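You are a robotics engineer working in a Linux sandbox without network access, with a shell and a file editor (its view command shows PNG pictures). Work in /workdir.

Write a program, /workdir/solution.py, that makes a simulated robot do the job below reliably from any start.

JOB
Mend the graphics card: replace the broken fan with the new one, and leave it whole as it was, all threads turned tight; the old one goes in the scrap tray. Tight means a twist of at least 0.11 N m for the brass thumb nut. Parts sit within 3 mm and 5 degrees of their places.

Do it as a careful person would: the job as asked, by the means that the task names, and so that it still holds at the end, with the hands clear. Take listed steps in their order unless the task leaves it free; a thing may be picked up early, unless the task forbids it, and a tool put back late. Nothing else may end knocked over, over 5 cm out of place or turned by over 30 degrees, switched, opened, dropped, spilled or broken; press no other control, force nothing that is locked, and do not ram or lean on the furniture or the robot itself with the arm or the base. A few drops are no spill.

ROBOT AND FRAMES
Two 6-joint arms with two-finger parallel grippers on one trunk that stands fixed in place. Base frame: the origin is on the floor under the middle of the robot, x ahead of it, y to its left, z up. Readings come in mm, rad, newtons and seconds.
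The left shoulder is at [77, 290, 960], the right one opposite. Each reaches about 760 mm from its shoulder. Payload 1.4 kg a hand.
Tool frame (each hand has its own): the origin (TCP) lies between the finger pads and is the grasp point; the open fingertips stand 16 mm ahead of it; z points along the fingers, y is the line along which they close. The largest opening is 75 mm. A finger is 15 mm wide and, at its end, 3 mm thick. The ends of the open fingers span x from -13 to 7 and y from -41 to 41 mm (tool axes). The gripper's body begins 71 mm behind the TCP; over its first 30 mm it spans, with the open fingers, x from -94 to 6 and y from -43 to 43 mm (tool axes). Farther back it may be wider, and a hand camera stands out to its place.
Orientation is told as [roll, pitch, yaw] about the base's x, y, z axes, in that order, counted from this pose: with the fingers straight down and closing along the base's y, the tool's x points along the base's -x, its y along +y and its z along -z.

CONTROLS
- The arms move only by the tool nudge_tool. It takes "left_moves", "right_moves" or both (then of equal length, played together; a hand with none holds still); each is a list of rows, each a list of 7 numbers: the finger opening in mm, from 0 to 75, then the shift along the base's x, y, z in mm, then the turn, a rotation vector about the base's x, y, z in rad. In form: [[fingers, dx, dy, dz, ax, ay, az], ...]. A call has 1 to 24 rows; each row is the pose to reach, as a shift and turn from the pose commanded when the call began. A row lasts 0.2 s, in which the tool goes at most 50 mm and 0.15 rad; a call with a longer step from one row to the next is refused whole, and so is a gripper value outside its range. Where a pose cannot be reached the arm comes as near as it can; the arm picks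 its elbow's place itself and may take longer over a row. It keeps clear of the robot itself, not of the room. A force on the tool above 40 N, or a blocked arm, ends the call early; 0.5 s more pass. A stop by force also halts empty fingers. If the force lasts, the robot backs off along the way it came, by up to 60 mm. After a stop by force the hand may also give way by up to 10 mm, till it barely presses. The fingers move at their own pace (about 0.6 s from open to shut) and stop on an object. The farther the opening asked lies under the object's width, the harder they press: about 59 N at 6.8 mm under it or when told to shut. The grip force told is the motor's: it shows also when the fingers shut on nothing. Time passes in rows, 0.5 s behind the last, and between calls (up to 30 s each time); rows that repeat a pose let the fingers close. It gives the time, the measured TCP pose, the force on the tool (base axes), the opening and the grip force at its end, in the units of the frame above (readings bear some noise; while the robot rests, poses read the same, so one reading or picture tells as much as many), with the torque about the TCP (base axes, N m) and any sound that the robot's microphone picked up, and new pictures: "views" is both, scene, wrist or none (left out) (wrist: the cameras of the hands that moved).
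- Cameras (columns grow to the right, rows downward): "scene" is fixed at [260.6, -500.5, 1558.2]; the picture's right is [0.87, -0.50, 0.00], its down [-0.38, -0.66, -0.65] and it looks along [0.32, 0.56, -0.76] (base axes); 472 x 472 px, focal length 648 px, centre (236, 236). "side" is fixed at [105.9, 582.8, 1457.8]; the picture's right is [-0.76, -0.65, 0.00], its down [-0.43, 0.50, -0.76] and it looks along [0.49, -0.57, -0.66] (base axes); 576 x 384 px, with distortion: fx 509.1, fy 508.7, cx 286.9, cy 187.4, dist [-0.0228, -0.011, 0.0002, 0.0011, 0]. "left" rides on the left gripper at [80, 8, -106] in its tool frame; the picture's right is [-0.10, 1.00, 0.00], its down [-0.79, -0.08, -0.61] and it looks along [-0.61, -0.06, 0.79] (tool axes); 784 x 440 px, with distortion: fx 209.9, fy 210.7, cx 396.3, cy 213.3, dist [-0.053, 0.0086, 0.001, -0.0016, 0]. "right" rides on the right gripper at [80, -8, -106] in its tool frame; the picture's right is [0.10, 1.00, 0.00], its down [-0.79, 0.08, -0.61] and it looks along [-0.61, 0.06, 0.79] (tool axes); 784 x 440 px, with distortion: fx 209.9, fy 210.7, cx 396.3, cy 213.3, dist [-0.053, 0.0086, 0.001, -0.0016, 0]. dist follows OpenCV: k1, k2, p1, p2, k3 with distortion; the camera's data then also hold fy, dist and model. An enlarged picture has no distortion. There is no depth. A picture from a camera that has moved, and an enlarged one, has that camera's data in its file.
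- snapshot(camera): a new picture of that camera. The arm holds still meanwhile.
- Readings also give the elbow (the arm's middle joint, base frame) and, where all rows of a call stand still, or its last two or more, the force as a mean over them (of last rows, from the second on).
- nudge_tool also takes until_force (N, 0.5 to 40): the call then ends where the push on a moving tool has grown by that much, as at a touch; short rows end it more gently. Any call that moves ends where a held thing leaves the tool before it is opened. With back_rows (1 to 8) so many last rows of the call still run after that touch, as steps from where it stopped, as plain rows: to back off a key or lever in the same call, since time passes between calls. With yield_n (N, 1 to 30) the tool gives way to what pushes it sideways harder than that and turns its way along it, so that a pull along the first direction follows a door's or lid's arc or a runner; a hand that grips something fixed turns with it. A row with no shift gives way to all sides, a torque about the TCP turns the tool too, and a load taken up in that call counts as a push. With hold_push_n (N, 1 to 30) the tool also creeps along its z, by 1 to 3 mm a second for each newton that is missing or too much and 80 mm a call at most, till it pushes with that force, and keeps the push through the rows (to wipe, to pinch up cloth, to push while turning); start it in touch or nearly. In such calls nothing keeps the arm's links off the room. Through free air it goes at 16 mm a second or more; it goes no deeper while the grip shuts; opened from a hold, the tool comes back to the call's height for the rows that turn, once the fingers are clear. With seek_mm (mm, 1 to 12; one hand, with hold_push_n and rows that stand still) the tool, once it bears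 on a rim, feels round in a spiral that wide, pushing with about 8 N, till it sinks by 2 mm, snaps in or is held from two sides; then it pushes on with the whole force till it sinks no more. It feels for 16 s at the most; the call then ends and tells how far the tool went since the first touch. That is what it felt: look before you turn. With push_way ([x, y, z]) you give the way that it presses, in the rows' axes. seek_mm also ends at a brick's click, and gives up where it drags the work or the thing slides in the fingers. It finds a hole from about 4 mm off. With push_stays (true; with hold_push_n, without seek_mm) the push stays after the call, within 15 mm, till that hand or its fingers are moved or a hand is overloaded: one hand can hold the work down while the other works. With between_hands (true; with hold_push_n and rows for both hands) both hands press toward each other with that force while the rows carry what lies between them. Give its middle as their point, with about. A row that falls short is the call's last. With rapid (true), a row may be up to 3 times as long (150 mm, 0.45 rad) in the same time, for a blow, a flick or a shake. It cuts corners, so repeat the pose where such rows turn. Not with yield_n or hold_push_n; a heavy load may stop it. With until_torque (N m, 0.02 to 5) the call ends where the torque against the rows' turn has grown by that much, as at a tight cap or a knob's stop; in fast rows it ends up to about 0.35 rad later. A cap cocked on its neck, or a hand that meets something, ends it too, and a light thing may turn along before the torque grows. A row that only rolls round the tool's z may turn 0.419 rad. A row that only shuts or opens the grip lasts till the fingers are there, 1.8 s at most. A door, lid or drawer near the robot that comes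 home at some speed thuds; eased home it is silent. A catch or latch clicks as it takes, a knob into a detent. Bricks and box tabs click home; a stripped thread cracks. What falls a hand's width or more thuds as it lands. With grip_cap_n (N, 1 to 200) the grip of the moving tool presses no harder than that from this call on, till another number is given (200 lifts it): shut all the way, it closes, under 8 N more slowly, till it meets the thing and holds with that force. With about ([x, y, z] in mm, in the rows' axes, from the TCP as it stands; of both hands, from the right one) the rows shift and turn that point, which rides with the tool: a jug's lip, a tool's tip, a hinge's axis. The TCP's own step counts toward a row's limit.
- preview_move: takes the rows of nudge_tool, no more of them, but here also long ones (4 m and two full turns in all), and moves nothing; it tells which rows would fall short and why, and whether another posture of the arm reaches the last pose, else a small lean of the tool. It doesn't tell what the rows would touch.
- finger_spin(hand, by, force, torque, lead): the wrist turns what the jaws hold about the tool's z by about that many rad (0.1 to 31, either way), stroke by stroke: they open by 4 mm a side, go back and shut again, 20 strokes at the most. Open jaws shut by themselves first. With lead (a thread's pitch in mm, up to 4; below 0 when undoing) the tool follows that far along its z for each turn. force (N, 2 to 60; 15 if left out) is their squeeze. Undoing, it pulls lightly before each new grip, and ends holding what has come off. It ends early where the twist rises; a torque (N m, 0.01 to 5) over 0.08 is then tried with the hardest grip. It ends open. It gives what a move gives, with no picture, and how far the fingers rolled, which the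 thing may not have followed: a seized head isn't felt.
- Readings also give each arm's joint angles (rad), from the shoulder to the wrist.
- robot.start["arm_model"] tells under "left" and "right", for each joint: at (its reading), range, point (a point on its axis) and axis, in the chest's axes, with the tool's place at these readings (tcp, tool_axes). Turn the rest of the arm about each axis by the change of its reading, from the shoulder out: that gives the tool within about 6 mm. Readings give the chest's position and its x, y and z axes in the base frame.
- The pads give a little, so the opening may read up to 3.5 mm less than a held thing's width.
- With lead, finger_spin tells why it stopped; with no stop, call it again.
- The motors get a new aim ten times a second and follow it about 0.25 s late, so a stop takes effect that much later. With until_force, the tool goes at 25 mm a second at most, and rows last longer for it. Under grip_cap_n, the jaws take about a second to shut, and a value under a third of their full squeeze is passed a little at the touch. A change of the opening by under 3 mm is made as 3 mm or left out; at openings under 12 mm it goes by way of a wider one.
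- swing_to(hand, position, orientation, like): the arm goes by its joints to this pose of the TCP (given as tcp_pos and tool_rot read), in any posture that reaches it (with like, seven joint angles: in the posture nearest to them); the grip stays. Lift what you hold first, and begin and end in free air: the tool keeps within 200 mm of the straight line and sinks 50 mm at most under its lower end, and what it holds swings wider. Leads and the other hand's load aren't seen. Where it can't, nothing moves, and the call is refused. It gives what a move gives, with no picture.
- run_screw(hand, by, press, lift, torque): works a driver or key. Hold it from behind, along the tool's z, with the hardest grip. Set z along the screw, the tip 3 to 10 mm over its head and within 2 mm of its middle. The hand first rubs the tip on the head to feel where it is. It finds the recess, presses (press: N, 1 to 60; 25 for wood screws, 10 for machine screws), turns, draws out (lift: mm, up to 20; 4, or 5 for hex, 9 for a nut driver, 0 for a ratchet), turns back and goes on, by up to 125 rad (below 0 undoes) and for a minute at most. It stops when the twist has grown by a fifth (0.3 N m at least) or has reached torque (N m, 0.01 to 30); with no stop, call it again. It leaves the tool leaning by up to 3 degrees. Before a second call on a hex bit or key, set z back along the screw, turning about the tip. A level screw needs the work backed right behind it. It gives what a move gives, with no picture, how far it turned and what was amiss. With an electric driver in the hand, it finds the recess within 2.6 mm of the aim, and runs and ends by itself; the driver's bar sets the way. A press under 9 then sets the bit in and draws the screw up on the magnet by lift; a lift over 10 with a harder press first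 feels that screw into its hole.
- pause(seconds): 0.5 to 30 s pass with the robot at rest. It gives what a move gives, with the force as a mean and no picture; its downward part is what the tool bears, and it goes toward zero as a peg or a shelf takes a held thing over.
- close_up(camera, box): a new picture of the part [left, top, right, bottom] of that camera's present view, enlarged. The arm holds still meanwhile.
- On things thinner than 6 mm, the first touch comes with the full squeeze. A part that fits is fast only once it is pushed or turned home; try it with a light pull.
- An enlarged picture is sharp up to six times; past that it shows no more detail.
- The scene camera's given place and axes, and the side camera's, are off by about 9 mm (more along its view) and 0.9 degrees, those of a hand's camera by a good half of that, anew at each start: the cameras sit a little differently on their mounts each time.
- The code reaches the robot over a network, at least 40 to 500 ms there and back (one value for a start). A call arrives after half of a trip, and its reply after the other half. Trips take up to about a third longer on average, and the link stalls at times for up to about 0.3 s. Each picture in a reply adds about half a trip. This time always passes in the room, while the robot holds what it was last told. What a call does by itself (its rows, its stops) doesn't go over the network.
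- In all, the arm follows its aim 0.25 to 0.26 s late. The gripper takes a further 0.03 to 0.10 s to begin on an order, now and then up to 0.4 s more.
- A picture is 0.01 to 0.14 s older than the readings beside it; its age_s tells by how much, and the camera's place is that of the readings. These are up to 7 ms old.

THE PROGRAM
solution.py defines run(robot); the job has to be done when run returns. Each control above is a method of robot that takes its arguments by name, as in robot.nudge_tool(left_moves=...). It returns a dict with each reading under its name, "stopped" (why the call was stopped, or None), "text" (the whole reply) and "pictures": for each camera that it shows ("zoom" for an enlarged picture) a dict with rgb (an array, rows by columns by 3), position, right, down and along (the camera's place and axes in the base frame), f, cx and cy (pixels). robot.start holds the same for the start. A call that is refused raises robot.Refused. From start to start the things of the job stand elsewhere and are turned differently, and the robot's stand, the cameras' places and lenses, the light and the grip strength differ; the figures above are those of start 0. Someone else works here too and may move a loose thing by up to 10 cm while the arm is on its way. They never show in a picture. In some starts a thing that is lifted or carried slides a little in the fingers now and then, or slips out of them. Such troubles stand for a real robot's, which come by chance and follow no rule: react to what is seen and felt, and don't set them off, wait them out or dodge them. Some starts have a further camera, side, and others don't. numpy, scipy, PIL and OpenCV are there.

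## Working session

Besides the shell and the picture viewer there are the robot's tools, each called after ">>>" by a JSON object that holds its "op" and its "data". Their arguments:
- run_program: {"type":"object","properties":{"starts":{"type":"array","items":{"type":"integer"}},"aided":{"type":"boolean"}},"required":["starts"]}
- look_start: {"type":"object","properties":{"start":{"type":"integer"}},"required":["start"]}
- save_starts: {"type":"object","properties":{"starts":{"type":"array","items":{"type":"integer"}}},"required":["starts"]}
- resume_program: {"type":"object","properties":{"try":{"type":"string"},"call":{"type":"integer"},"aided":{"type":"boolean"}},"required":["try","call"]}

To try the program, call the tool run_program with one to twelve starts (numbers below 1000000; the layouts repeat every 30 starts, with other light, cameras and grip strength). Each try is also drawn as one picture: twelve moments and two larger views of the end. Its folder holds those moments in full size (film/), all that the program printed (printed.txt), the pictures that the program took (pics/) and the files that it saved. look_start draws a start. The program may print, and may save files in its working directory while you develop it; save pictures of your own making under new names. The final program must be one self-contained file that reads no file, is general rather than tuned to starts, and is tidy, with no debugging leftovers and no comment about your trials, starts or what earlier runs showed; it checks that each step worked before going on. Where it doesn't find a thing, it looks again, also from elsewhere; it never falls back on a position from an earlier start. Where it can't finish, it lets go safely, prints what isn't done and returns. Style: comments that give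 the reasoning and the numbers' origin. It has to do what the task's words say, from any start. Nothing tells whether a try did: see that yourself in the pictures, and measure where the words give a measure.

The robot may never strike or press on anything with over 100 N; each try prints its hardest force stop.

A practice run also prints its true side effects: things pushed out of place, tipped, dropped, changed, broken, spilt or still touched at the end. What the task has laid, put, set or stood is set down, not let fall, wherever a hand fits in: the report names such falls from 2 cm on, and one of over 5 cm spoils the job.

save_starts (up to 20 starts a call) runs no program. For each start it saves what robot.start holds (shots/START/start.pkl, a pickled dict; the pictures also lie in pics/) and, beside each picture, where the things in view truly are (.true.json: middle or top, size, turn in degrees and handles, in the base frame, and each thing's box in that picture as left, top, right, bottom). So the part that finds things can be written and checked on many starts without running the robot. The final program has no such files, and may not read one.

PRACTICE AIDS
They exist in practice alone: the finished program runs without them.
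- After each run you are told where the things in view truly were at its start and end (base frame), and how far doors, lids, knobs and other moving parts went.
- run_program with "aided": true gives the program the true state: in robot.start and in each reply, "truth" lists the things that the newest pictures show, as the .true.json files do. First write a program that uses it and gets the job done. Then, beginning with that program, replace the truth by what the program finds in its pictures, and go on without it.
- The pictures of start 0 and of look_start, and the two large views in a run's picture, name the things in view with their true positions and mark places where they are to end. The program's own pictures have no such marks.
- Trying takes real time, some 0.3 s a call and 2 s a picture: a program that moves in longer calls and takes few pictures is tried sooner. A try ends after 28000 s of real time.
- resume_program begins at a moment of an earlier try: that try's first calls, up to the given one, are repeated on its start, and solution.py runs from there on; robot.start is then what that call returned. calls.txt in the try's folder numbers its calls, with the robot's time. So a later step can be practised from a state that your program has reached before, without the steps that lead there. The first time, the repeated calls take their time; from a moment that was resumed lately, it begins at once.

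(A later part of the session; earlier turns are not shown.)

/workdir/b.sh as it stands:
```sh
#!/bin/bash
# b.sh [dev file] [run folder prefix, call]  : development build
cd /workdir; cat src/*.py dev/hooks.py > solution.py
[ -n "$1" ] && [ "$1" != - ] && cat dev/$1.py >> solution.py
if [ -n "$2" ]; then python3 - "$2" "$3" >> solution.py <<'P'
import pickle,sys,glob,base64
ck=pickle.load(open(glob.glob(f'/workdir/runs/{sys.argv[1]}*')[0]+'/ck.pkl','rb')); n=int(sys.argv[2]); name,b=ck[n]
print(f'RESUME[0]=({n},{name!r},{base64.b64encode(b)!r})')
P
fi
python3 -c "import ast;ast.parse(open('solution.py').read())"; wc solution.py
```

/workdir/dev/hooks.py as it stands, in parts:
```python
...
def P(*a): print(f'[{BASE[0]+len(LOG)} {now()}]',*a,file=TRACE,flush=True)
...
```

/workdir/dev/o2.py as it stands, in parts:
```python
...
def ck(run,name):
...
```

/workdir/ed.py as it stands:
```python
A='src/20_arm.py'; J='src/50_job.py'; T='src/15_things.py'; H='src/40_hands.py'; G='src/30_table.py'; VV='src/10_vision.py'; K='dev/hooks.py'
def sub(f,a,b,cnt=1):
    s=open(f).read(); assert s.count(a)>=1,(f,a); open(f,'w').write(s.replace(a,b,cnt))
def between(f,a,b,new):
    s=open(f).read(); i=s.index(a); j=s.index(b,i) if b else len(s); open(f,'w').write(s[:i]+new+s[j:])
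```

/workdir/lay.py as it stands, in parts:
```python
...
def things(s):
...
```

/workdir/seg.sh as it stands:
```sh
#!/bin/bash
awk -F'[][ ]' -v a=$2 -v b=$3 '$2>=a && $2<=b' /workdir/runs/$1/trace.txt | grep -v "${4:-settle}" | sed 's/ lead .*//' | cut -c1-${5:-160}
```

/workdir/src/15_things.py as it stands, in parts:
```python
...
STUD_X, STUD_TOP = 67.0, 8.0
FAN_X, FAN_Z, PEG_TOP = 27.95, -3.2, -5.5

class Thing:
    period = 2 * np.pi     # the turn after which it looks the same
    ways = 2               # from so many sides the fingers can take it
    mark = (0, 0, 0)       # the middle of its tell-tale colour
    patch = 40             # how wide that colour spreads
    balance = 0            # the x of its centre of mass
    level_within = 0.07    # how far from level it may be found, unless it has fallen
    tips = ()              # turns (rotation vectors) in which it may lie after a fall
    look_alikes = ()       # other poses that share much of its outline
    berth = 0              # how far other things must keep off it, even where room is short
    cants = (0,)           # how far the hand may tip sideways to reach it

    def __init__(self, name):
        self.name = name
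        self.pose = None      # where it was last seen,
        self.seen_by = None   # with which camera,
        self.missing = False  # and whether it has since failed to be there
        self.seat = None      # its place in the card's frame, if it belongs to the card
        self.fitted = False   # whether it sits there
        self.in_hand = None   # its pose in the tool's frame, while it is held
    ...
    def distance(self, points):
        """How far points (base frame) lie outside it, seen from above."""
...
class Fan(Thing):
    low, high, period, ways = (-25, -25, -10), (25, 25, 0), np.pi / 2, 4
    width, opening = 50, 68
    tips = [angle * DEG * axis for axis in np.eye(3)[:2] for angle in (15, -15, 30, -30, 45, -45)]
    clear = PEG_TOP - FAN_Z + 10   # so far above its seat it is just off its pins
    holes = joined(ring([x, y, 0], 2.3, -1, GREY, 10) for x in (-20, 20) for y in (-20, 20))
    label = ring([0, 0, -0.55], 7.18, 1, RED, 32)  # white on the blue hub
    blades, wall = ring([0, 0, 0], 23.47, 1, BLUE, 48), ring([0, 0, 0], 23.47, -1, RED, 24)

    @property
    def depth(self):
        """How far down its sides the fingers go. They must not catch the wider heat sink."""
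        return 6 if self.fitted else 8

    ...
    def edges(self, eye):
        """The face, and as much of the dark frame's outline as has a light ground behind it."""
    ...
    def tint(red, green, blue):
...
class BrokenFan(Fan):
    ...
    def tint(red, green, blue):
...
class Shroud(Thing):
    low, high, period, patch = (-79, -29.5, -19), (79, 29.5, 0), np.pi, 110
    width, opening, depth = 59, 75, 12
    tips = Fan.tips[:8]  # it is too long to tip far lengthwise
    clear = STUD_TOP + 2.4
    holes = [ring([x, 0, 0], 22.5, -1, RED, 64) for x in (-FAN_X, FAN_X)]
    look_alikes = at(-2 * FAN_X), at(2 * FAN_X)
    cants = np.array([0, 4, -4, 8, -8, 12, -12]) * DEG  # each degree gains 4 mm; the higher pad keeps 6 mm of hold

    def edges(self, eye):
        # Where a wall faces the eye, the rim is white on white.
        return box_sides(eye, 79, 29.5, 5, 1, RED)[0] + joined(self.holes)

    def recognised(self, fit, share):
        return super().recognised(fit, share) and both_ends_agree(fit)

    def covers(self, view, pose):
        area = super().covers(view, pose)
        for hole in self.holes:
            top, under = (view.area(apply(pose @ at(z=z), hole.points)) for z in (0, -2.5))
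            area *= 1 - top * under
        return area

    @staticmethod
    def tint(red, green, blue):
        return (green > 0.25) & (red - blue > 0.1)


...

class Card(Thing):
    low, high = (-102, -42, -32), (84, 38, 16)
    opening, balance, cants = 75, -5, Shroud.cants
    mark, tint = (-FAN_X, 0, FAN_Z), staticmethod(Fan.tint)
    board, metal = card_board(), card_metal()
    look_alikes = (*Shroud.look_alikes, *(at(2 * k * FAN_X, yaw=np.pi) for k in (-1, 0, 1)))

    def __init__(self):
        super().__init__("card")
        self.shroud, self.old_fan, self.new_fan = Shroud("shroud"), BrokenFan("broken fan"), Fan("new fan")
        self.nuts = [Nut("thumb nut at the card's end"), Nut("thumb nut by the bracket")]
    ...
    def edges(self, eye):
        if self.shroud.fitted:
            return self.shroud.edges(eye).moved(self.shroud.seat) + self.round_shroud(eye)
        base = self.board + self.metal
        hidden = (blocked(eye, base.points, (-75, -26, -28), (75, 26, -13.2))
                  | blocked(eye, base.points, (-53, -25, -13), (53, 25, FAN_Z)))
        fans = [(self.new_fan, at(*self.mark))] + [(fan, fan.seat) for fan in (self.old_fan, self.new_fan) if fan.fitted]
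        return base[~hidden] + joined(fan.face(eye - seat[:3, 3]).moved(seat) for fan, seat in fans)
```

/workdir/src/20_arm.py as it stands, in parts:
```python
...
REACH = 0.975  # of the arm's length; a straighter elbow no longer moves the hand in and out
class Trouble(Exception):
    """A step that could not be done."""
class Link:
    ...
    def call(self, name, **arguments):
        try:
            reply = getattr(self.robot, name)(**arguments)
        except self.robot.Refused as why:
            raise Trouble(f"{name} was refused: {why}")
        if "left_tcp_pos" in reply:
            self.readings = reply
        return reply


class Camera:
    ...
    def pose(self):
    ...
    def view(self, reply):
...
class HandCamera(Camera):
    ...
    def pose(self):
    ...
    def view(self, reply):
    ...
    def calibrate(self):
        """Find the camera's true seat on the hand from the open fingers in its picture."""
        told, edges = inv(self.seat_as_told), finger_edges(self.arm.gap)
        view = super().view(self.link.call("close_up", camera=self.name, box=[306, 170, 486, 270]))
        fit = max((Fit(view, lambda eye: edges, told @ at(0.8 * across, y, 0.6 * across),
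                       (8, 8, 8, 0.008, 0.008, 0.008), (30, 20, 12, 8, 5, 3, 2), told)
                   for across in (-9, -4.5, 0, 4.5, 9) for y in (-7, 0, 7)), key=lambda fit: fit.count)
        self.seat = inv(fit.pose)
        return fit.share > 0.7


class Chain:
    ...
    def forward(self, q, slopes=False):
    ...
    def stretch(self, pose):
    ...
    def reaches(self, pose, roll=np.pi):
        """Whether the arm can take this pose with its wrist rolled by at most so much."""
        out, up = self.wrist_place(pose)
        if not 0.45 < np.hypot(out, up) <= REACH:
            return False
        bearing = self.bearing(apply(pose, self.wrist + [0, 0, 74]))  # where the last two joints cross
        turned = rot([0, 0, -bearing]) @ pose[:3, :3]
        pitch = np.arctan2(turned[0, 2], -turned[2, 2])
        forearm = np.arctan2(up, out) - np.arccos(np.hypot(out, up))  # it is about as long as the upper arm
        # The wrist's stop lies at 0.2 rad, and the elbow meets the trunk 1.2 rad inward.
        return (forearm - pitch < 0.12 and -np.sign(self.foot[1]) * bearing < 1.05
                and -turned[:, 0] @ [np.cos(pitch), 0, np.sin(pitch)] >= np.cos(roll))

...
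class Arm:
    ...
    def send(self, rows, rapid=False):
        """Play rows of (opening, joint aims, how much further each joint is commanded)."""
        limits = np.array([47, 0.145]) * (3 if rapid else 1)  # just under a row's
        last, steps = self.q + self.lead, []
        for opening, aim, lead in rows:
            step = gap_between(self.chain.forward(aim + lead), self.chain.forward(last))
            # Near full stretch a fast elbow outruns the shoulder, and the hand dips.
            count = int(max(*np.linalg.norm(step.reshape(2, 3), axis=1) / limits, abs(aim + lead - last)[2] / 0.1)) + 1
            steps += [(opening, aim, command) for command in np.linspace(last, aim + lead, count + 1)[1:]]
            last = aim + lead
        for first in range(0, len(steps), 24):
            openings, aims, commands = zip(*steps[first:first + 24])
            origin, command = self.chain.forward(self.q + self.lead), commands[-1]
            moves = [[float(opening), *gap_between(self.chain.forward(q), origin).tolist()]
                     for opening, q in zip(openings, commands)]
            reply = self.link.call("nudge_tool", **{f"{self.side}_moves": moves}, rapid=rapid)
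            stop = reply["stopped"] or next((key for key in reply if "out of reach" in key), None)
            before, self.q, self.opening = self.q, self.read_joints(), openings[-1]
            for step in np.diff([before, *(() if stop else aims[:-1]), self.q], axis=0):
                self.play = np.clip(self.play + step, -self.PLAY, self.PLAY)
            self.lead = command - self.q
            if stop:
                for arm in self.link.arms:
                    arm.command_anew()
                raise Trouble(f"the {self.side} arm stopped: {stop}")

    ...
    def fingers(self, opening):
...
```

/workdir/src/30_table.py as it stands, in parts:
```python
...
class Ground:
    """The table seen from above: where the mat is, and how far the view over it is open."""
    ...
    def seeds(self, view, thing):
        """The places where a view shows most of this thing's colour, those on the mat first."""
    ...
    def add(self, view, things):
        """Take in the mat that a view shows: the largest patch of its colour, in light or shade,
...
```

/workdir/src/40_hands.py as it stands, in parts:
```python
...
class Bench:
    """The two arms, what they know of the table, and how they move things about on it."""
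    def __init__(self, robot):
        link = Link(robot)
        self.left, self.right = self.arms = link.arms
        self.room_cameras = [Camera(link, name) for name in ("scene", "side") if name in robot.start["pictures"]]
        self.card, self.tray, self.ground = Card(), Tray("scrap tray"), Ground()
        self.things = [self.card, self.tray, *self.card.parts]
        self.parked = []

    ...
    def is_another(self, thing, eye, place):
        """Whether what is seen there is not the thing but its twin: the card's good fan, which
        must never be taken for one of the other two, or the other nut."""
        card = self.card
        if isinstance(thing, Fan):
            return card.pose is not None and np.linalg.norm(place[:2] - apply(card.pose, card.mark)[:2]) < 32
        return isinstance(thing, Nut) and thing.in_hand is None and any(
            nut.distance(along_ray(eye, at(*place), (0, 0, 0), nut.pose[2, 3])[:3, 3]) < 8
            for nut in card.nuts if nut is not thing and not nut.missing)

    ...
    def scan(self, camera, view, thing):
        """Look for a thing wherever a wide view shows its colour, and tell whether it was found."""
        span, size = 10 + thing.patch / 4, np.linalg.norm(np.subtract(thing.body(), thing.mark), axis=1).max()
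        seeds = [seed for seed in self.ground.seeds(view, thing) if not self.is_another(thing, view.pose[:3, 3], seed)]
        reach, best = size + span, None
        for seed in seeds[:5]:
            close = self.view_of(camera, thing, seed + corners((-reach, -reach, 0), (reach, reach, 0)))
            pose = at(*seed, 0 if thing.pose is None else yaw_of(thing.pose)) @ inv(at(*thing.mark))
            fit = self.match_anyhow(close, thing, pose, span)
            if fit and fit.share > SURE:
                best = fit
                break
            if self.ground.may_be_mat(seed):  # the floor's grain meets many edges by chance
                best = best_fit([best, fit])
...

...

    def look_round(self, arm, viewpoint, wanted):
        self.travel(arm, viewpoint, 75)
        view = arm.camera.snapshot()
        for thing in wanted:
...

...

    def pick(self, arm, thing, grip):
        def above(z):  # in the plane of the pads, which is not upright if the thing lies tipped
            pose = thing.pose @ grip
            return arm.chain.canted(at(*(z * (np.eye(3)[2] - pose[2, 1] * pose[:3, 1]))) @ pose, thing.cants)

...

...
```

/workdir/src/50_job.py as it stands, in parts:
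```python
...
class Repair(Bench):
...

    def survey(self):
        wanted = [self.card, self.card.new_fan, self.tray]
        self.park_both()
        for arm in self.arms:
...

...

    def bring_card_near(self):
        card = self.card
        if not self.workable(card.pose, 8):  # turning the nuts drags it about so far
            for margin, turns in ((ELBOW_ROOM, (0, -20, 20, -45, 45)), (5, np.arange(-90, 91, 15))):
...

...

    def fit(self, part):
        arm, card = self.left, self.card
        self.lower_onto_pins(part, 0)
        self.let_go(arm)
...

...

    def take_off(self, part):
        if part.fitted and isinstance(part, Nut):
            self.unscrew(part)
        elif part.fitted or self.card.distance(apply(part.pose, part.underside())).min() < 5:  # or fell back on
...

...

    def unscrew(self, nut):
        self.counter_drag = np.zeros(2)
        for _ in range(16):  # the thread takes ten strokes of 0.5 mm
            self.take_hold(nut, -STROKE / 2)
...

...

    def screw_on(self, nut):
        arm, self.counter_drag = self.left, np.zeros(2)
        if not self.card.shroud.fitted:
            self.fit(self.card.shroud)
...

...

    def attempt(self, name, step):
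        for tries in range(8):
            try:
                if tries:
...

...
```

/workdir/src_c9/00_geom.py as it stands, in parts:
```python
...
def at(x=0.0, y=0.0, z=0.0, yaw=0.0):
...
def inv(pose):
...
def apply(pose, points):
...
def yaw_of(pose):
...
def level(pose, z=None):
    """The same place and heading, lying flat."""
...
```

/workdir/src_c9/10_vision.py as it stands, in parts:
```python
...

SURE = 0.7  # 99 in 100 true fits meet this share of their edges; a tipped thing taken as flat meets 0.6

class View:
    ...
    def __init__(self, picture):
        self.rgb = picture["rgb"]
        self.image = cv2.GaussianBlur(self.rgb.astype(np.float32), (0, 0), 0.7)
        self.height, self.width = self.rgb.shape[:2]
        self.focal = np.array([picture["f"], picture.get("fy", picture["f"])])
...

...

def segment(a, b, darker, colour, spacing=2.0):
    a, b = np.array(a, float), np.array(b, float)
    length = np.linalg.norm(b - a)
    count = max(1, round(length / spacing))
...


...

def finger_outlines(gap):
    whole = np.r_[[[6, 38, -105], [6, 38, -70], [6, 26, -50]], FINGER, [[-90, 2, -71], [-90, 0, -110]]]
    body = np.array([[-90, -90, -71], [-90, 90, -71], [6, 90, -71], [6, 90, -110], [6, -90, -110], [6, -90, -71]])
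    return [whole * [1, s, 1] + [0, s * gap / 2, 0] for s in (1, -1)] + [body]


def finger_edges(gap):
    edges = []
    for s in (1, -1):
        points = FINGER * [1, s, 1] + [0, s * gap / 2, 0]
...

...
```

```bash
cd /workdir; cat > t.py <<'E'
import numpy as np
from lay import things
rng=np.random.default_rng(0); feet=np.array([[60,300],[60,-300]])
ph=[0,10,20,30,45,60,75,90]
F={40:[660,658,650,638,610,574,500,0],45:[682,680,670,654,622,582,500,0]}
C={40:[664,670,670,666,648,618,580,560],45:[686,692,690,682,660,624,580,560]}
def trial(name,per):
    out=[]
    for s in range(30):
        th=things(s)
        if name not in th: continue
        t=th[name][0]; c=np.array(t['centre'][:2])
        for _ in range(400):
            a=rng.uniform(0,6.283); p=c+rng.uniform(50,100)*np.array([np.cos(a),np.sin(a)])
            d=p-feet; r=np.linalg.norm(d,axis=1); f=abs((np.degrees(np.arctan2(d[:,1],d[:,0]))-t['yaw']+per/2)%per-per/2)
            out.append((r,f))
    return np.array(out)
o=trial('new fan',90); r,f=o[:,0],o[:,1]
for l in (40,45): print('fan lean',l,np.mean((r>np.interp(f,ph,F[l])).all(1)))
print('skew 40',np.mean((r>np.maximum(648,np.interp(f,ph,F[40]))).all(1)),'skew 45',np.mean((r>np.maximum(669,np.interp(f,ph,F[45]))).all(1)),'tip',np.mean((r>700).all(1)))
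o=trial('fan shroud',180); r,f=o[:,0],o[:,1]
for l in (40,45): print('card lean',l,np.mean((r>np.interp(f,ph,C[l])).all(1)))
o=trial('scrap tray',90); r=o[:,0]
print('tray',[(R,np.mean((r>R).all(1)).round(3)) for R in (640,660,685,705)])
E
python3 t.py
```

```text
fan lean 40 0.0305
fan lean 45 0.017083333333333332
skew 40 0.024666666666666667 skew 45 0.010166666666666666 tip 0.0003333333333333333
card lean 40 0.016416666666666666
card lean 45 0.012583333333333334
tray [(640, np.float64(0.051)), (660, np.float64(0.036)), (685, np.float64(0.022)), (705, np.float64(0.009))]
```

```bash
cd /workdir; sed -i 's/^LEANS = .*/LEANS = np.array([0, 12, 22, 31, 39, 45]) * DEG  # at 45 degrees the camera is 14 mm above the table/' src/40_hands.py; grep -n "DROP new" runs/031_start125/trace.txt; n=$(grep "DROP new" runs/031_start125/trace.txt | sed 's/^\[\([0-9]*\).*/\1/'); ./seg.sh 031_start125 $n $((n+45)) "settle\|travelled" | head -70
```

```text
283:[314 654.4] DROP new fan 21 32 [493.2 362.7 812.   60.2   0.5]
[314 654.4] DROP new fan 21 32 [493.2 362.7 812.   60.2   0.5]
[315 655.9] TROUBLE DROPPED new fan
[315 655.9]   let_go [492.6 362.7 811.2  60.2   0.4] F [-0.1, -0.4, -1.0] T [0.01, -0.02, 0.06] gap 61.9
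[318 660.6]   scan left new fan False  truth@318 [485, 353, 781, -119, 17]
[320 665.7]   scan left new fan False  truth@320 [485, 353, 781, -119, 17]
[322 669.2]   scan left new fan False  truth@322 [485, 353, 781, -119, 17]
[325 673.3]      fit new fan span 20.0 n 37/103 0.36 FAIL [24.1 -4.9 -7.9 -1.  -8.9 -1. ] 0.2s
[325 673.3]      fit new fan span 20.0 n 91/100 0.91  [  6.6   7.6   8.7 -14.6 -16.4   3.4] 0.6s
[325 673.3]   scan left new fan False  truth@325 [485, 353, 781, -119, 17]
[328 677.6]      fit new fan span 20.0 n 46/103 0.45 FAIL [-14.5 -13.6  -5.6   1.2   4.  -38.9] 0.2s
[328 677.6]      fit new fan span 20.0 n 92/97 0.95  [  3.3   8.6   7.8 -14.4 -16.6   3.4] 0.5s
[328 677.6]   scan left new fan False  truth@328 [485, 353, 781, -119, 17]
[332 685.7]      fit new fan span 20.0 n 22/106 0.21 FAIL [135.1  15.5 -43.6   2.1   2.4  19.8] 0.2s
[332 685.7]      fit new fan span 20.0 n 87/105 0.83  [ 15.8   6.7   5.3 -14.7 -16.5   3.7] 0.7s
[332 685.7]   scan right new fan False  truth@332 [485, 353, 781, -119, 17]
[335 690.1]      fit new fan span 20.0 n 26/106 0.25 FAIL [ 93.   12.2 -36.2  -1.8  -0.7  36.7] 0.2s
[335 690.1]      fit new fan span 20.0 n 92/105 0.88  [ 13.4   4.9   4.3 -13.9 -15.9   4. ] 0.5s
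[335 690.1]   scan right new fan True [480.6 357.1 779.3  62.   16.3] truth@335 [485, 353, 781, -119, 17]
[335 690.1]   pick left new fan lean 0 roll 0.95 stretch 0.771 strain 144
[338 704.0]      fit new fan span 7.5 n 73/87 0.84  [ 4.3 -7.9  4.4 -0.4 -0.7 -0.8] 0.0s
[339 704.0]      fit new fan span 33 n 84/87 0.97  [ 27.   -7.6 -26.5   0.2 -16.8  -0.8] 0.3s
[339 704.0]      fit new fan span 33 n 85/87 0.98  [ 20.9 -10.9 -16.  -14.7 -16.9   1.4] 1.3s
[341 704.0]      fit new fan span 20.0 n 84/87 0.97  [  8.9   5.3   2.7  -0.  -16.8  -0.8] 0.1s
[341 704.0]      fit new fan span 20.0 n 85/87 0.98  [  3.    9.8   8.6 -14.8 -17.    1.4] 0.6s
[341 704.0]   scan left new fan False  truth@341 [485, 353, 781, -119, 17]
[341 704.0] TROUBLE the new fan is not where it was
[344 708.4]      fit new fan span 20.0 n 83/87 0.95  [  8.1   7.    3.1   0.2 -16.8  -0.8] 0.2s
[344 708.4]      fit new fan span 20.0 n 83/87 0.95  [  2.3  11.6   8.5 -14.7 -17.1   1.4] 0.6s
[344 708.4]   scan left new fan False  truth@344 [485, 353, 781, -119, 17]
[346 714.3]   scan left new fan False  truth@346 [485, 353, 781, -119, 17]
[348 717.9]   scan left new fan False  truth@348 [485, 353, 781, -119, 17]
[351 722.0]      fit new fan span 20.0 n 55/101 0.54 FAIL [ 12.7   1.    2.6   5.5 -15.2 -38. ] 0.2s
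[351 722.0]      fit new fan span 20.0 n 90/100 0.90  [  4.5   8.7   8.3 -14.9 -16.6   1.7] 0.7s
[351 722.0]   scan left new fan False  truth@351 [485, 353, 781, -119, 17]
[353 726.2]   scan left new fan False  truth@353 [485, 353, 781, -119, 17]
[357 733.6]      fit new fan span 20.0 n 26/106 0.25 FAIL [143.7  10.9 -46.3   2.    3.3  17.6] 0.1s
[357 733.6]      fit new fan span 20.0 n 87/105 0.83  [ 17.3   6.2   5.5 -15.  -16.7   1.7] 0.5s
[358 733.6]      fit new fan span 20.0 n 42/162 0.26 FAIL [-18.4  -2.    5.3   2.5   0.2   8. ] 0.3s
[358 733.6]      fit new fan span 20.0 n 114/161 0.71  [-48.3  -0.4   8.5 -15.2 -16.6   1.8] 0.9s
[358 733.6]   scan right new fan False  truth@358 [485, 353, 781, -119, 17]
```

```bash
cd /workdir; cat > t.py <<'E'
exec(open('ed.py').read())
sub(H,'''        if isinstance(thing, Fan):
            return card.pose is not None and np.linalg.norm(place[:2] - apply(card.pose, card.mark)[:2]) < 32
''','''        if isinstance(thing, Fan) and card.pose is not None:
            # A fan that has fallen onto it lies higher; heights are seen to 3 % of the distance.
            off = place - apply(card.pose, card.mark)
            return np.linalg.norm(off[:2]) < 32 and off[2] < 3 + 0.03 * np.linalg.norm(place - eye)
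''')
sub(H,'''        seeds = [seed for seed in self.ground.seeds(view, thing) if not self.is_another(thing, view.pose[:3, 3], seed)]
        reach, best = size + span, None
        for seed in seeds[:5]:
''','''        reach, best = size + span, None
        for seed in self.ground.seeds(view, thing)[:6]:
''')
E
python3 t.py; cat > dev/drop2.py <<'E'

DONE=[0]; _travel=Bench.travel
SPOT=(-40,12,25)
def travel2(self,arm,goal,opening=None):
    th=arm.held
    if th is self.card.new_fan and arm is self.left and not DONE[0]:
        DONE[0]=1; g=level(self.card.pose)@at(*SPOT)@at(yaw=yaw_of(inv(self.card.pose)@goal@th.in_hand)+.3)@inv(th.in_hand)
        _travel(self,arm,g); P('DROP'); arm.fingers(62); raise Trouble('DROPPED')
    return _travel(self,arm,goal,opening)
Bench.travel=travel2
STOP[0]='fit the shroud'
E
grep CHECKPOINT runs/031_start125/trace.txt | tail -2
```

```text
[213 463.8] CHECKPOINT put the broken fan in the scrap tray
[267 554.5] CHECKPOINT fit the new fan
```

```bash
cd /workdir; ./b.sh drop2 031_start125 267
```

```text
  2014  12437 184476 solution.py
```

>>> {"op": "resume_program", "data": {"try": "031_start125", "call": 267, "aided": true}}

```text
start 125: the program ran to its end; ended at 682 s after 77 calls; force stops 0; side effects: none; picture: runs/032_start125/film.png
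truly, at the start (base frame, mm): graphics card middle [555.0, 151.0, 760.0], turned -131.0 degrees; blue fan middle [570.0, 163.0, 764.0], turned -131.0 degrees; new fan middle [525.0, -223.0, 745.0], turned 167.0 degrees; fan shroud middle [552.0, 142.0, 763.0], turned -131.0 degrees; brass thumb nut middle [595.0, 193.0, 780.0], turned -131.0 degrees; brass thumb nut middle [508.0, 91.0, 780.0], turned -131.0 degrees; broken fan middle [534.0, 121.0, 764.0], turned -131.0 degrees; scrap tray top [670.0, -150.0, 744.0], turned -90.0 degrees; scrap tray middle [670.0, -150.0, 753.0], turned -90.0 degrees
truly, at the end (base frame, mm): graphics card middle [491.0, 308.0, 760.0], turned -89.0 degrees; blue fan middle [494.0, 327.0, 764.0], turned -89.0 degrees; new fan middle [495.0, 272.0, 764.0], turned 1.0 degrees; fan shroud middle [550.0, 85.0, 749.0], turned -119.0 degrees; brass thumb nut middle [470.0, 457.0, 748.0], turned -44.0 degrees; brass thumb nut middle [471.0, 144.0, 748.0], turned -52.0 degrees; broken fan middle [670.0, -148.0, 749.0], turned -90.0 degrees; scrap tray top [670.0, -150.0, 744.0], turned -90.0 degrees; leaflet middle [851.0, 301.0, 873.0], turned -75.0 degrees
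Trying to fit the new fan: DROPPED.
calls 77 sim 682.0 real 156
```

```bash
cd /workdir; grep -A28 "DROP$" runs/032_start125/trace.txt | grep -v settle | cut -c1-150; python3 st.py 031 2>/dev/null | tail -30 | cut -c1-200
```

```text
[305 634.1] DROP
[306 635.5] TROUBLE DROPPED
[306 635.5]   let_go [ 511.6  341.7  796.5 -162.5    0.2] F [-3.4, 0.2, 0.0] T [-0.02, -0.02, -0.01] gap 61.9 lead [ 0.  -0.3 -0.1 -0.1 -0.1  0.1]
[310 640.3]      fit new fan span 20.0 n 91/102 0.89  [-0.7 -5.5 -1.8  0.1 -0.2  0. ] 0.2s
[310 640.3]   scan left new fan True [ 510.6  342.1  780.2 -162.5    0. ] truth@310 [506, 338, 774, 17, 0]
[310 640.3]   pick left new fan lean 0 roll -1.36 stretch 0.871 strain 48
[312 649.4]    travelled left [511. 342. 848.] miss [-2.4  0.1 -0.6 -0.   0.3  0.3]
[313 649.4]      fit new fan span 7.5 n 71/93 0.76  [-1.5  2.1  0.2 -0.3  0.9  0.1] 0.1s
[313 649.4]    saw new fan [ 512.7  340.5  780.4 -162.5    1. ]  truth@313 [506, 338, 774, 17, 0]
[315 651.7]      fit new fan span 7.5 n 70/96 0.73  [ 1.3  0.1 -1.   0.3 -0.2 -0.1] 0.1s
[315 651.7]    saw new fan [ 511.4  340.   779.3 -162.5    0.8]  truth@315 [506, 338, 774, 17, 0]
[317 654.0]      fit new fan span 7.5 n 67/97 0.69  [-0.6 -1.6 -0.  -0.1  0.3  0.4] 0.1s
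[317 654.0]    saw new fan [ 511.6  341.7  779.3 -162.1    1. ]  truth@317 [506, 338, 774, 17, 0]
[321 660.7]   picked [ 510.4  341.7  802.6 -162.1    0.9] F [1.1, -0.8, -3.0] T [0.0, -0.1, -0.01] gap 48.9 lead [ 0.  -1.6 -1.2  0.9  0.  -0. ]
[322 663.3]    travelled left [501. 272. 801.] miss [-0.1  4.2 -0.3  0.6  0.1  0.5]
[323 663.3]      fit new fan span 4.5 n 105/114 0.92  [-1.1  1.   0.1 -0.  -0.2 -0.2] 0.0s
[323 663.3]      fit card span 7.5 n 184/184 1.00  [-1.6 -0.4 -0.2 -0.2  0.1  0.3] 0.1s
[323 663.3]    on card new fan [  6.8   1.2  24.3   0.7  -0.4 -90.9] truth@323 [496, 264, 788, 0, 1]
[325 665.2]      fit new fan span 4.5 n 101/114 0.89  [ 0.  -0.  -0.   0.  -0.4 -0.2] 0.0s
[325 665.2]      fit card span 7.5 n 198/212 0.93  [ 1.1  0.6 -0.4 -0.1  0.1 -0.1] 0.1s
[325 665.2]    on card new fan [ -1.5   0.3  14.1  -0.5  -0.3 -90.1] truth@325 [495, 273, 778, 1, 1]
[327 666.3]      fit new fan span 4.5 n 100/114 0.88  [ 0.  -0.   0.1 -0.  -0.2 -0. ] 0.0s
[327 666.3]      fit card span 7.5 n 200/218 0.92  [-0.2 -1.1  0.5 -0.3  0.1  0. ] 0.1s
[327 666.3]    on card new fan [  0.3   2.4   9.8   0.   -0.6 -90.1] truth@327 [497, 271, 773, 1, 1]
[329 667.6]      fit new fan span 4.5 n 107/114 0.94  [-0.  -0.1  0.1 -0.1  0.3  0.1] 0.0s
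   360 's end looks 10 pre [0.5, 0.0, 10.2] dip [-0.2, 0.1, -3.7] post [0.6, -0.1, 4.6] IN
     Tz .07 .04 .04 .06 .09 .06 .1 .11 .11 .07 .11 .18 .17 .28 .34 | Fz 2.3 roll -1.61
   462 racket looks 7 pre [0.2, 0.2, 9.2] dip [-1.2, -0.2, -2.2] post [0.6, -0.3, 4.4] IN
     Tz .12 .09 .09 .08 .04 .1 .05 .11 .08 .09 .09 .13 .17 .19 .23 .25 .33 | Fz 4.7 roll -1.11
== 031_start136
[239 510.9] TROUBLE DROPPED broken fan
[268 554.3] TROUBLE the broken fan is not where it was
[291 597.8] TROUBLE the broken fan is not where it was
[310 632.9] TROUBLE DROPPED broken fan
   363 ew fan looks 6 pre [-0.1, -0.2, 8.9] dip [-2.5, 0.4, -4.5] post [-0.5, -0.1, 0.8] IN
[378 736.8] TROUBLE DROPPED shroud
   419 shroud looks 10 pre [1.0, -0.2, 12.9] dip [-3.1, 0.6, -6.1] post [-0.2, -0.4, 1.9] miss
   435 shroud looks 6 pre [1.3, -0.7, 13.7] dip [-3.6, 0.8, -7.0] post [-0.6, 0.3, 0.4] IN
[439 800.1]   shroud seat [-0.3  0.2 -0.  -0.  -0.  -0.3]
   475 's end looks 10 pre [0.6, -1.1, 11.4] dip [-1.5, 0.2, -6.0] post [0.2, -0.1, 4.2] IN
     Tz .06 .06 .03 .09 .12 .11 .09 .11 .1 .04 .06 .11 .09 | Fz 1.8 roll -1.96
     Tz .15 .13 .18 .25 .29 | Fz 3.7 roll 1.31
   621 racket looks 8 pre [0.7, -0.7, 9.3] dip [-1.0, 0.5, -5.3] post [0.1, -0.1, 4.4] IN
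     Tz .09 | Fz 5.2 roll -1.93
     Tz .04 .05 .04 .06 .06 .06 .08 .07 .08 .07 .13 .18 .26 .29 | Fz 8.7 roll -0.04
== 031_start137
   249 ew fan looks 8 pre [-0.0, 1.1, 10.7] dip [-2.7, -0.1, -8.1] post [0.6, 0.0, 0.7] IN
   275 shroud looks 5 pre [-0.1, 0.6, 12.7] dip [-3.0, -0.4, -9.6] post [-0.2, -0.3, 1.6] IN
[279 638.9]   shroud seat [ 0.8 -0.4  0.   0.  -0.  -0.6]
[287 650.4] TROUBLE the thumb nut at the card's end is not where it was
   320 's end looks 9 pre [-0.2, 1.0, 10.8] dip [-2.4, 0.5, -5.7] post [-0.3, -0.7, 4.7] IN
     Tz .1 .03 .06 .05 .1 .06 .06 | Fz 2.7 roll -1.86
     Tz .07 .11 .11 .15 .24 .3 | Fz 4.2 roll 1.14
   433 racket looks 10 pre [0.0, 0.1, 9.9] dip [-2.8, -0.6, -7.1] post [-0.1, -0.6, 4.4] IN
     Tz .03 .08 .08 .08 .04 .09 .09 .06 .09 .05 .12 .14 .15 .19 .23 .34 | Fz 1.5 roll -1.82
```

```bash
cd /workdir; ./seg.sh 031_start136 238 312 "settle\|travelled\|span 33" 135 | head -60
```

```text
[238 509.5] DROP broken fan 9 14 [497.2 -96.3 791.4 -72.5   0.1]
[239 510.9] TROUBLE DROPPED broken fan
[239 510.9]   let_go [497.5 -96.1 791.8 -72.5   0.1] F [2.1, 1.7, -0.6] T [-0.03, 0.02, 0.01] gap 61.7
[243 515.8]      fit broken fan span 20.0 n 51/136 0.38 FAIL [-1.8 10.9 -5.1  2.7  0.5  5.8] 0.2s
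[243 515.8]      fit broken fan span 20.0 n 67/135 0.50 FAIL [-3.9  5.5 -8.5 19.2 -4.3 -0.7] 0.8s
[244 515.8]      fit broken fan span 20.0 n 33/141 0.23 FAIL [ 12.4  73.6 -49.3  -3.6   2.5 -16.4] 0.3s
[244 515.8]      fit broken fan span 20.0 n 36/144 0.25 FAIL [  3.3  71.7 -68.6 -43.5  10.3 -15.1] 1.0s
[244 515.8]   scan right broken fan False  truth@244 [503, -109, 763, -80, 39]
[248 526.6]      fit broken fan span 20.0 n 23/142 0.16 FAIL [ 97.7  22.3 -38.3   2.   -2.2 -29.5] 0.3s
[248 526.6]      fit broken fan span 20.0 n 23/136 0.17 FAIL [ 42.3   6.8 -25.8 -21.9 -42.3 -14.2] 1.0s
[249 526.6]      fit broken fan span 20.0 n 16/140 0.11 FAIL [ 63.8  15.2 -34.3  -3.   -2.8 -19.4] 0.2s
[249 526.6]      fit broken fan span 20.0 n 17/143 0.12 FAIL [ -3.8 -14.1  13.5 -19.2  33.9  24. ] 0.9s
[250 526.6]      fit broken fan span 20.0 n 35/144 0.24 FAIL [133.8  43.8 -56.8   5.4  11.6  -1.9] 0.2s
[250 526.6]      fit broken fan span 20.0 n 37/142 0.26 FAIL [-13.    4.6   1.8  -7.6  15.7   1.3] 0.8s
[251 526.6]      fit broken fan span 20.0 n 23/142 0.16 FAIL [123.8  25.2 -50.5   1.2   3.2 -13.8] 0.2s
[251 526.6]      fit broken fan span 20.0 n 27/141 0.19 FAIL [-44.2  -8.6   6.    9.2  -6.8 -16.1] 0.8s
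[252 526.6]      fit broken fan span 20.0 n 22/142 0.15 FAIL [ 84.9  29.6 -34.9  -0.5  -0.9 -18.1] 0.2s
[252 526.6]      fit broken fan span 20.0 n 77/144 0.53 FAIL [-12.8 -16.1  24.4 -50.2   5.6 -11.8] 0.8s
[252 526.6]   scan left broken fan False  truth@252 [503, -109, 763, -80, 39]
[254 536.0]   scan left broken fan False  truth@254 [503, -109, 763, -80, 39]
[257 540.1]      fit broken fan span 20.0 n 33/140 0.24 FAIL [ 76.4  45.8 -53.9  -0.9  -0.7  -0.8] 0.2s
[257 540.1]      fit broken fan span 20.0 n 91/138 0.66  [ 16.4   7.  -13.5  22.8 -10.3  -2.1] 0.8s
[258 540.1]      fit broken fan span 20.0 n 21/138 0.15 FAIL [ 45.1  37.3 -55.2  -0.4  -0.4 -17.1] 0.3s
[258 540.1]      fit broken fan span 20.0 n 23/143 0.16 FAIL [ -2.8  19.7 -16.6 -14.1  42.7  35.5] 1.2s
[259 540.1]      fit broken fan span 20.0 n 26/142 0.18 FAIL [ 10.2   0.8 -19.9   2.8   2.8 -13.5] 0.2s
[259 540.1]      fit broken fan span 20.0 n 57/144 0.40 FAIL [  1.6 -25.5   5.4  -2.8  35.8  -2.3] 1.1s
[260 540.1]      fit broken fan span 20.0 n 14/142 0.10 FAIL [ 32.8  -6.7 -19.1   0.8   1.  -16.1] 0.3s
[260 540.1]      fit broken fan span 20.0 n 96/144 0.67  [ 14.3   9.8 -13.9 -12.5  34.7 -31.9] 1.0s
[260 540.1]   scan left broken fan True [ 564.3 -197.1  763.  -103.6   38.1] truth@260 [503, -109, 763, -80, 39]
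[260 540.1]   pick right broken fan lean 22 roll -0.44 stretch 0.83 strain 40
[263 554.3]      fit broken fan span 7.5 n 14/139 0.10 FAIL [-9.4  8.1 -2.4  2.1 -2.5 -4.4] 0.1s
[266 554.3]      fit broken fan span 20.0 n 24/109 0.22 FAIL [-67.1   5.3 -33.8   2.2   1.9 -35.3] 0.2s
[266 554.3]      fit broken fan span 20.0 n 35/94 0.37 FAIL [-40.6 -10.3 -24.3  28.6  11.3  28.4] 0.8s
[267 554.3]      fit broken fan span 20.0 n 35/141 0.25 FAIL [-10.2   9.4  -1.9  -2.7   0.2  14.6] 0.3s
[267 554.3]      fit broken fan span 20.0 n 57/142 0.40 FAIL [-11.7   3.5 -10.6 -39.7   6.1  25.1] 0.9s
[268 554.3]      fit broken fan span 20.0 n 29/142 0.20 FAIL [-69.3  45.2 -41.2  -6.    1.6  15.6] 0.2s
[268 554.3]      fit broken fan span 20.0 n 33/142 0.23 FAIL [-25.5  18.5 -25.3 -25.9  22.3  39.8] 0.9s
[268 554.3]   scan right broken fan False  truth@268 [503, -109, 763, -80, 39]
[268 554.3] TROUBLE the broken fan is not where it was
[271 563.7]      fit broken fan span 20.0 n 25/109 0.23 FAIL [-79.1   8.1 -53.8  -1.3   2.3 -38.1] 0.2s
[271 563.7]      fit broken fan span 20.0 n 46/76 0.61  [-12.6 -11.6  -7.6  28.3   5.   25.4] 1.0s
[272 563.7]      fit broken fan span 20.0 n 16/131 0.12 FAIL [ -2.5  29.5 -36.2  -1.6  -0.4  14.3] 0.2s
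[272 563.7]      fit broken fan span 20.0 n 80/144 0.56  [ -4.   -6.9   1.8  -7.3 -63.3  22.7] 1.0s
[272 563.7]   scan right broken fan False  truth@272 [503, -109, 763, -80, 39]
[276 574.0]      fit broken fan span 20.0 n 20/142 0.14 FAIL [ 86.   80.3 -48.1   2.2  -3.7   2.3] 0.2s
[276 574.0]      fit broken fan span 20.0 n 23/137 0.17 FAIL [ 23.   21.8 -25.6 -12.  -34.6  14.8] 0.9s
[277 574.0]      fit broken fan span 20.0 n 29/142 0.20 FAIL [ 53.5  65.3 -40.8   0.7   1.9  16.4] 0.3s
[277 574.0]      fit broken fan span 20.0 n 20/142 0.14 FAIL [ 29.1  42.8 -42.1 -24.   -1.6  11.6] 1.0s
[278 574.0]      fit broken fan span 20.0 n 18/142 0.13 FAIL [-36.9 -22.3   7.2  -1.4  -3.7 -18. ] 0.4s
[278 574.0]      fit broken fan span 20.0 n 19/140 0.14 FAIL [ 26.8  17.6 -36.8  15.7   2.4 -12.1] 0.9s
[278 574.0]   scan left broken fan False  truth@278 [503, -109, 763, -80, 39]
[280 581.4]   scan left broken fan False  truth@280 [503, -109, 763, -80, 39]
[283 585.6]      fit broken fan span 20.0 n 25/142 0.18 FAIL [ 37.4  68.9 -43.9  -1.8   2.9  41.8] 0.3s
[283 585.6]      fit broken fan span 20.0 n 28/140 0.20 FAIL [  3.5  21.9 -19.5 -14.2 -39.3   0. ] 1.4s
[284 585.6]      fit broken fan span 20.0 n 12/141 0.09 FAIL [ 59.1  51.5 -47.9  -1.4  -2.3  12.6] 0.3s
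[284 585.6]      fit broken fan span 20.0 n 96/144 0.67  [ 10.5  11.4 -15.9 -23.2  37.1  -2.9] 1.2s
[284 585.6]   scan left broken fan True [ 557.2 -200.3  761.4 -104.7   37.9] truth@284 [503, -109, 763, -80, 39]
[284 585.6]   pick right broken fan lean 22 roll -0.45 stretch 0.816 strain 40
[287 597.8]      fit broken fan span 7.5 n 9/139 0.06 FAIL [-6.5  4.9  3.2  0.8 -5.   4.6] 0.1s
[290 597.8]      fit broken fan span 20.0 n 34/142 0.24 FAIL [-93.6  17.1 -45.3  -2.7   0.4 -33.5] 0.2s
```

```bash
cd /workdir; cat > t.py <<'E'
exec(open('ed.py').read())
Z='src/00_geom.py'
s=open(Z).read()
open(Z,'w').write('''"""Replace the broken fan of a graphics card.

The two thumb nuts and the shroud come off, the broken fan goes into the scrap tray, the new fan
goes onto its pins, and the shroud and the nuts go back on. A nut counts as tight when the twist
that the wrist reads says so.

The pins leave about a millimetre of play, while the arms are off by several. So:
- every thing is found by its colour and then measured by fitting its outline to a close-up;
- each hand's camera is located from its own fingers, and each sight of a thing that lies flat on
  the table teaches the arm some of its errors;
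- a part is steered onto its pins by pictures that show the part and the card together;
- every joint is commanded past its aim by its friction's dead band.

Each step checks its result. After a trouble the hands are emptied, whatever has gone astray is
looked for, and the step begins again from the state that things are then in.
"""
'''+s)
sub(VV,"SURE = 0.7  # 99 in 100 true fits meet this share of their edges; a tipped thing taken as flat meets 0.6",
 "SURE = 0.7  # a true fit in plain view meets this share of its edges; a tipped thing taken as flat, 0.6")
sub(VV,"(0, 0), 0.7)\n","(0, 0), 0.7)  # evens out the grain\n")
sub(VV,'''def segment(a, b, darker, colour, spacing=2.0):
''','''def segment(a, b, darker, colour, spacing=2.0):
    """A straight edge."""
''')
sub(VV,'''def finger_outlines(gap):
''','''def finger_outlines(gap):
    """What the two fingers and the gripper's body hide from the hand's camera (tool frame)."""
''')
sub(VV,'''def finger_edges(gap):
''','''def finger_edges(gap):
    """The dark fingers' edges that stand out against the table (tool frame)."""
''')
sub(T,'''class Thing:
''','''class Thing:
    """What is known of a thing. Each kind also gives:

    low, high: the corners of its bounding box;
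    width, opening, depth: how wide it is between the pads, how far they open to take it, and how
        far down its sides they go;
    clear: how far above its seat on the card it is just off its pins;
    edges(eye): the edges that show from a place in its frame;
    tint(red, green, blue): whether a colour is its own. These are the logarithms that
        Ground.colours gives, and the bounds lie between its colour and those around it.
    """
''')
sub(T,"    clear = PEG_TOP - FAN_Z + 10   # so far above its seat it is just off its pins","    clear = PEG_TOP - FAN_Z + 10")
sub(T,'''        """How far down its sides the fingers go. They must not catch the wider heat sink."""
        return 6 if self.fitted else 8''','''        return 6 if self.fitted else 8  # on the card, the fingers must not catch the wider heat sink''')
sub(T,"    clear = STUD_TOP + 2.4\n","    clear = STUD_TOP + 2.4  # the thickness of its top\n")
sub(T,'''        fans = [(self.new_fan, at(*self.mark))] + [(fan, fan.seat) for fan in (self.old_fan, self.new_fan) if fan.fitted]
''','''        fans = [(fan, fan.seat) for fan in (self.old_fan, self.new_fan) if fan.fitted]
        fans.append((self.new_fan, at(*self.mark)))  # the good fan looks like the new one
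''')
sub(T,'''class Card(Thing):
''','''class Card(Thing):
    """The card, with those of its parts that are fitted. It is found by its good, blue fan."""
''')
sub(A,'''            raise Trouble(f"{name} was refused: {why}")''','''            raise Trouble(f"{name} was refused: {why}") from why''')
sub(A,'''        """Find the camera's true seat on the hand from the open fingers in its picture."""
''','''        """Find the camera's true seat on the hand from the open fingers in the middle of its
        picture, and tell whether that worked. The seat is off by about 5 mm and half a degree."""
''')
sub(A,"        return fit.share > 0.7\n","        return fit.share > SURE\n")
sub(A,"        if not 0.45 < np.hypot(out, up) <= REACH:\n","        if not 0.45 < np.hypot(out, up) <= REACH:  # the elbow folds no further\n")
sub(A,'''            count = int(max(*np.linalg.norm(step.reshape(2, 3), axis=1) / limits, abs(aim + lead - last)[2] / 0.1)) + 1
''','''            elbow = abs(aim + lead - last)[2]
            count = int(max(*np.linalg.norm(step.reshape(2, 3), axis=1) / limits, elbow / 0.1)) + 1
''')
sub(H,'''    def pick(self, arm, thing, grip):
''','''    def pick(self, arm, thing, grip):
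        """Take a thing and lift it, looking at it anew from each of three heights on the way down."""
''')
sub(H,'''    def look_round(self, arm, viewpoint, wanted):
''','''    def look_round(self, arm, viewpoint, wanted):
        """From one viewpoint, look for what is missing and add to the map of the mat."""
''')
sub(J,'''    def survey(self):
''','''    def survey(self):
        """Locate the hands' cameras, map the mat, and find the things."""
''')
sub(J,'''    def bring_card_near(self):
''','''    def bring_card_near(self):
        """Move the card, if need be, to the nearest place where it can be worked on."""
''')
sub(J,'''    def fit(self, part):
''','''    def fit(self, part):
        """Put a fan or the shroud on, and see that it sits well within the 3 mm and 5 degrees asked."""
''')
sub(J,'''    def take_off(self, part):
''','''    def take_off(self, part):
        """Take a nut or the shroud off the card, and set it down on the mat."""
''')
sub(J,'''    def unscrew(self, nut):
''','''    def unscrew(self, nut):
        """Undo a nut, and end holding it. The card is pressed onto the mat while the nut is tight."""
''')
sub(J,'''    def screw_on(self, nut):
''','''    def screw_on(self, nut):
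        """Set a nut on its stud, unless it is there already, and turn it tight."""
''')
sub(J,'''    def attempt(self, name, step):
''','''    def attempt(self, name, step):
        """Do a step, setting things right after each trouble, and tell whether it got done."""
''')
E
python3 t.py; cat src/*.py > /tmp/s.py; awk 'length>120{print FILENAME": "FNR": "length}' src/*.py; python3 - <<'E'
import ast,re,collections
src=open('/tmp/s.py').read(); t=ast.parse(src)
defs=set(); uses=collections.Counter()
for n in ast.walk(t):
    if isinstance(n,(ast.FunctionDef,ast.ClassDef)): defs.add(n.name)
    if isinstance(n,ast.Name): (defs.add(n.id) if isinstance(n.ctx,ast.Store) else uses.update([n.id]))
    if isinstance(n,ast.Attribute): (defs.add(n.attr) if isinstance(n.ctx,ast.Store) else uses.update([n.attr]))
    if isinstance(n,ast.Import): defs.update((a.asname or a.name) for a in n.names)
print([d for d in defs if not uses[d]])
for f in ast.walk(t):
    if isinstance(f,ast.FunctionDef):
        loads={n.id for n in ast.walk(f) if isinstance(n,ast.Name) and isinstance(n.ctx,ast.Load)}
        st={n.id for n in ast.walk(f) if isinstance(n,ast.Name) and isinstance(n.ctx,ast.Store)}|{a.arg for a in f.args.args}
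        u=st-loads-{'self','_'}
        if u: print(f.name,u)
E
grep -n "elbow folds\|0.45 <" src/20_arm.py; python3 - <<'E'
exec(open('/workdir/dev/o2.py').read())
J=ck('031_start122','fit the new'); ch=J.left.chain; print(ch.limits)
for e in (ch.limits[2,0],ch.limits[2,1]):
    q=ch.zero.copy(); q[2]=e; print(e,ch.stretch(ch.forward(q)))
E
```

```text
['__add__', '__getitem__', 'right', '_', 'run']
tint {'green'}
tint {'blue'}
149:        if not 0.45 < np.hypot(out, up) <= REACH:  # the elbow folds no further
[[-2.58  3.02]
 [-1.54  2.06]
 [ 0.03  3.05]
 [-1.54  1.54]
 [ 0.03  3.11]
 [-2.06  2.06]]
0.03491 0.9947549941826181
3.05433 0.16439684483577335
```

```bash
cd /workdir; cat > t.py <<'E'
exec(open('ed.py').read())
sub(A,"  # the elbow folds no further","  # nearer in, the hand is too close to the trunk")
sub(H,"        self.left, self.right = self.arms = link.arms\n","        self.arms = link.arms\n        self.left = self.arms[0]  # it does all the work on the card; the other one only fetches and carries\n")
E
python3 t.py; grep -n "\.right" dev/hooks.py src/*.py; ./b.sh -
```

```text
  2044  12934 102860 solution.py
```

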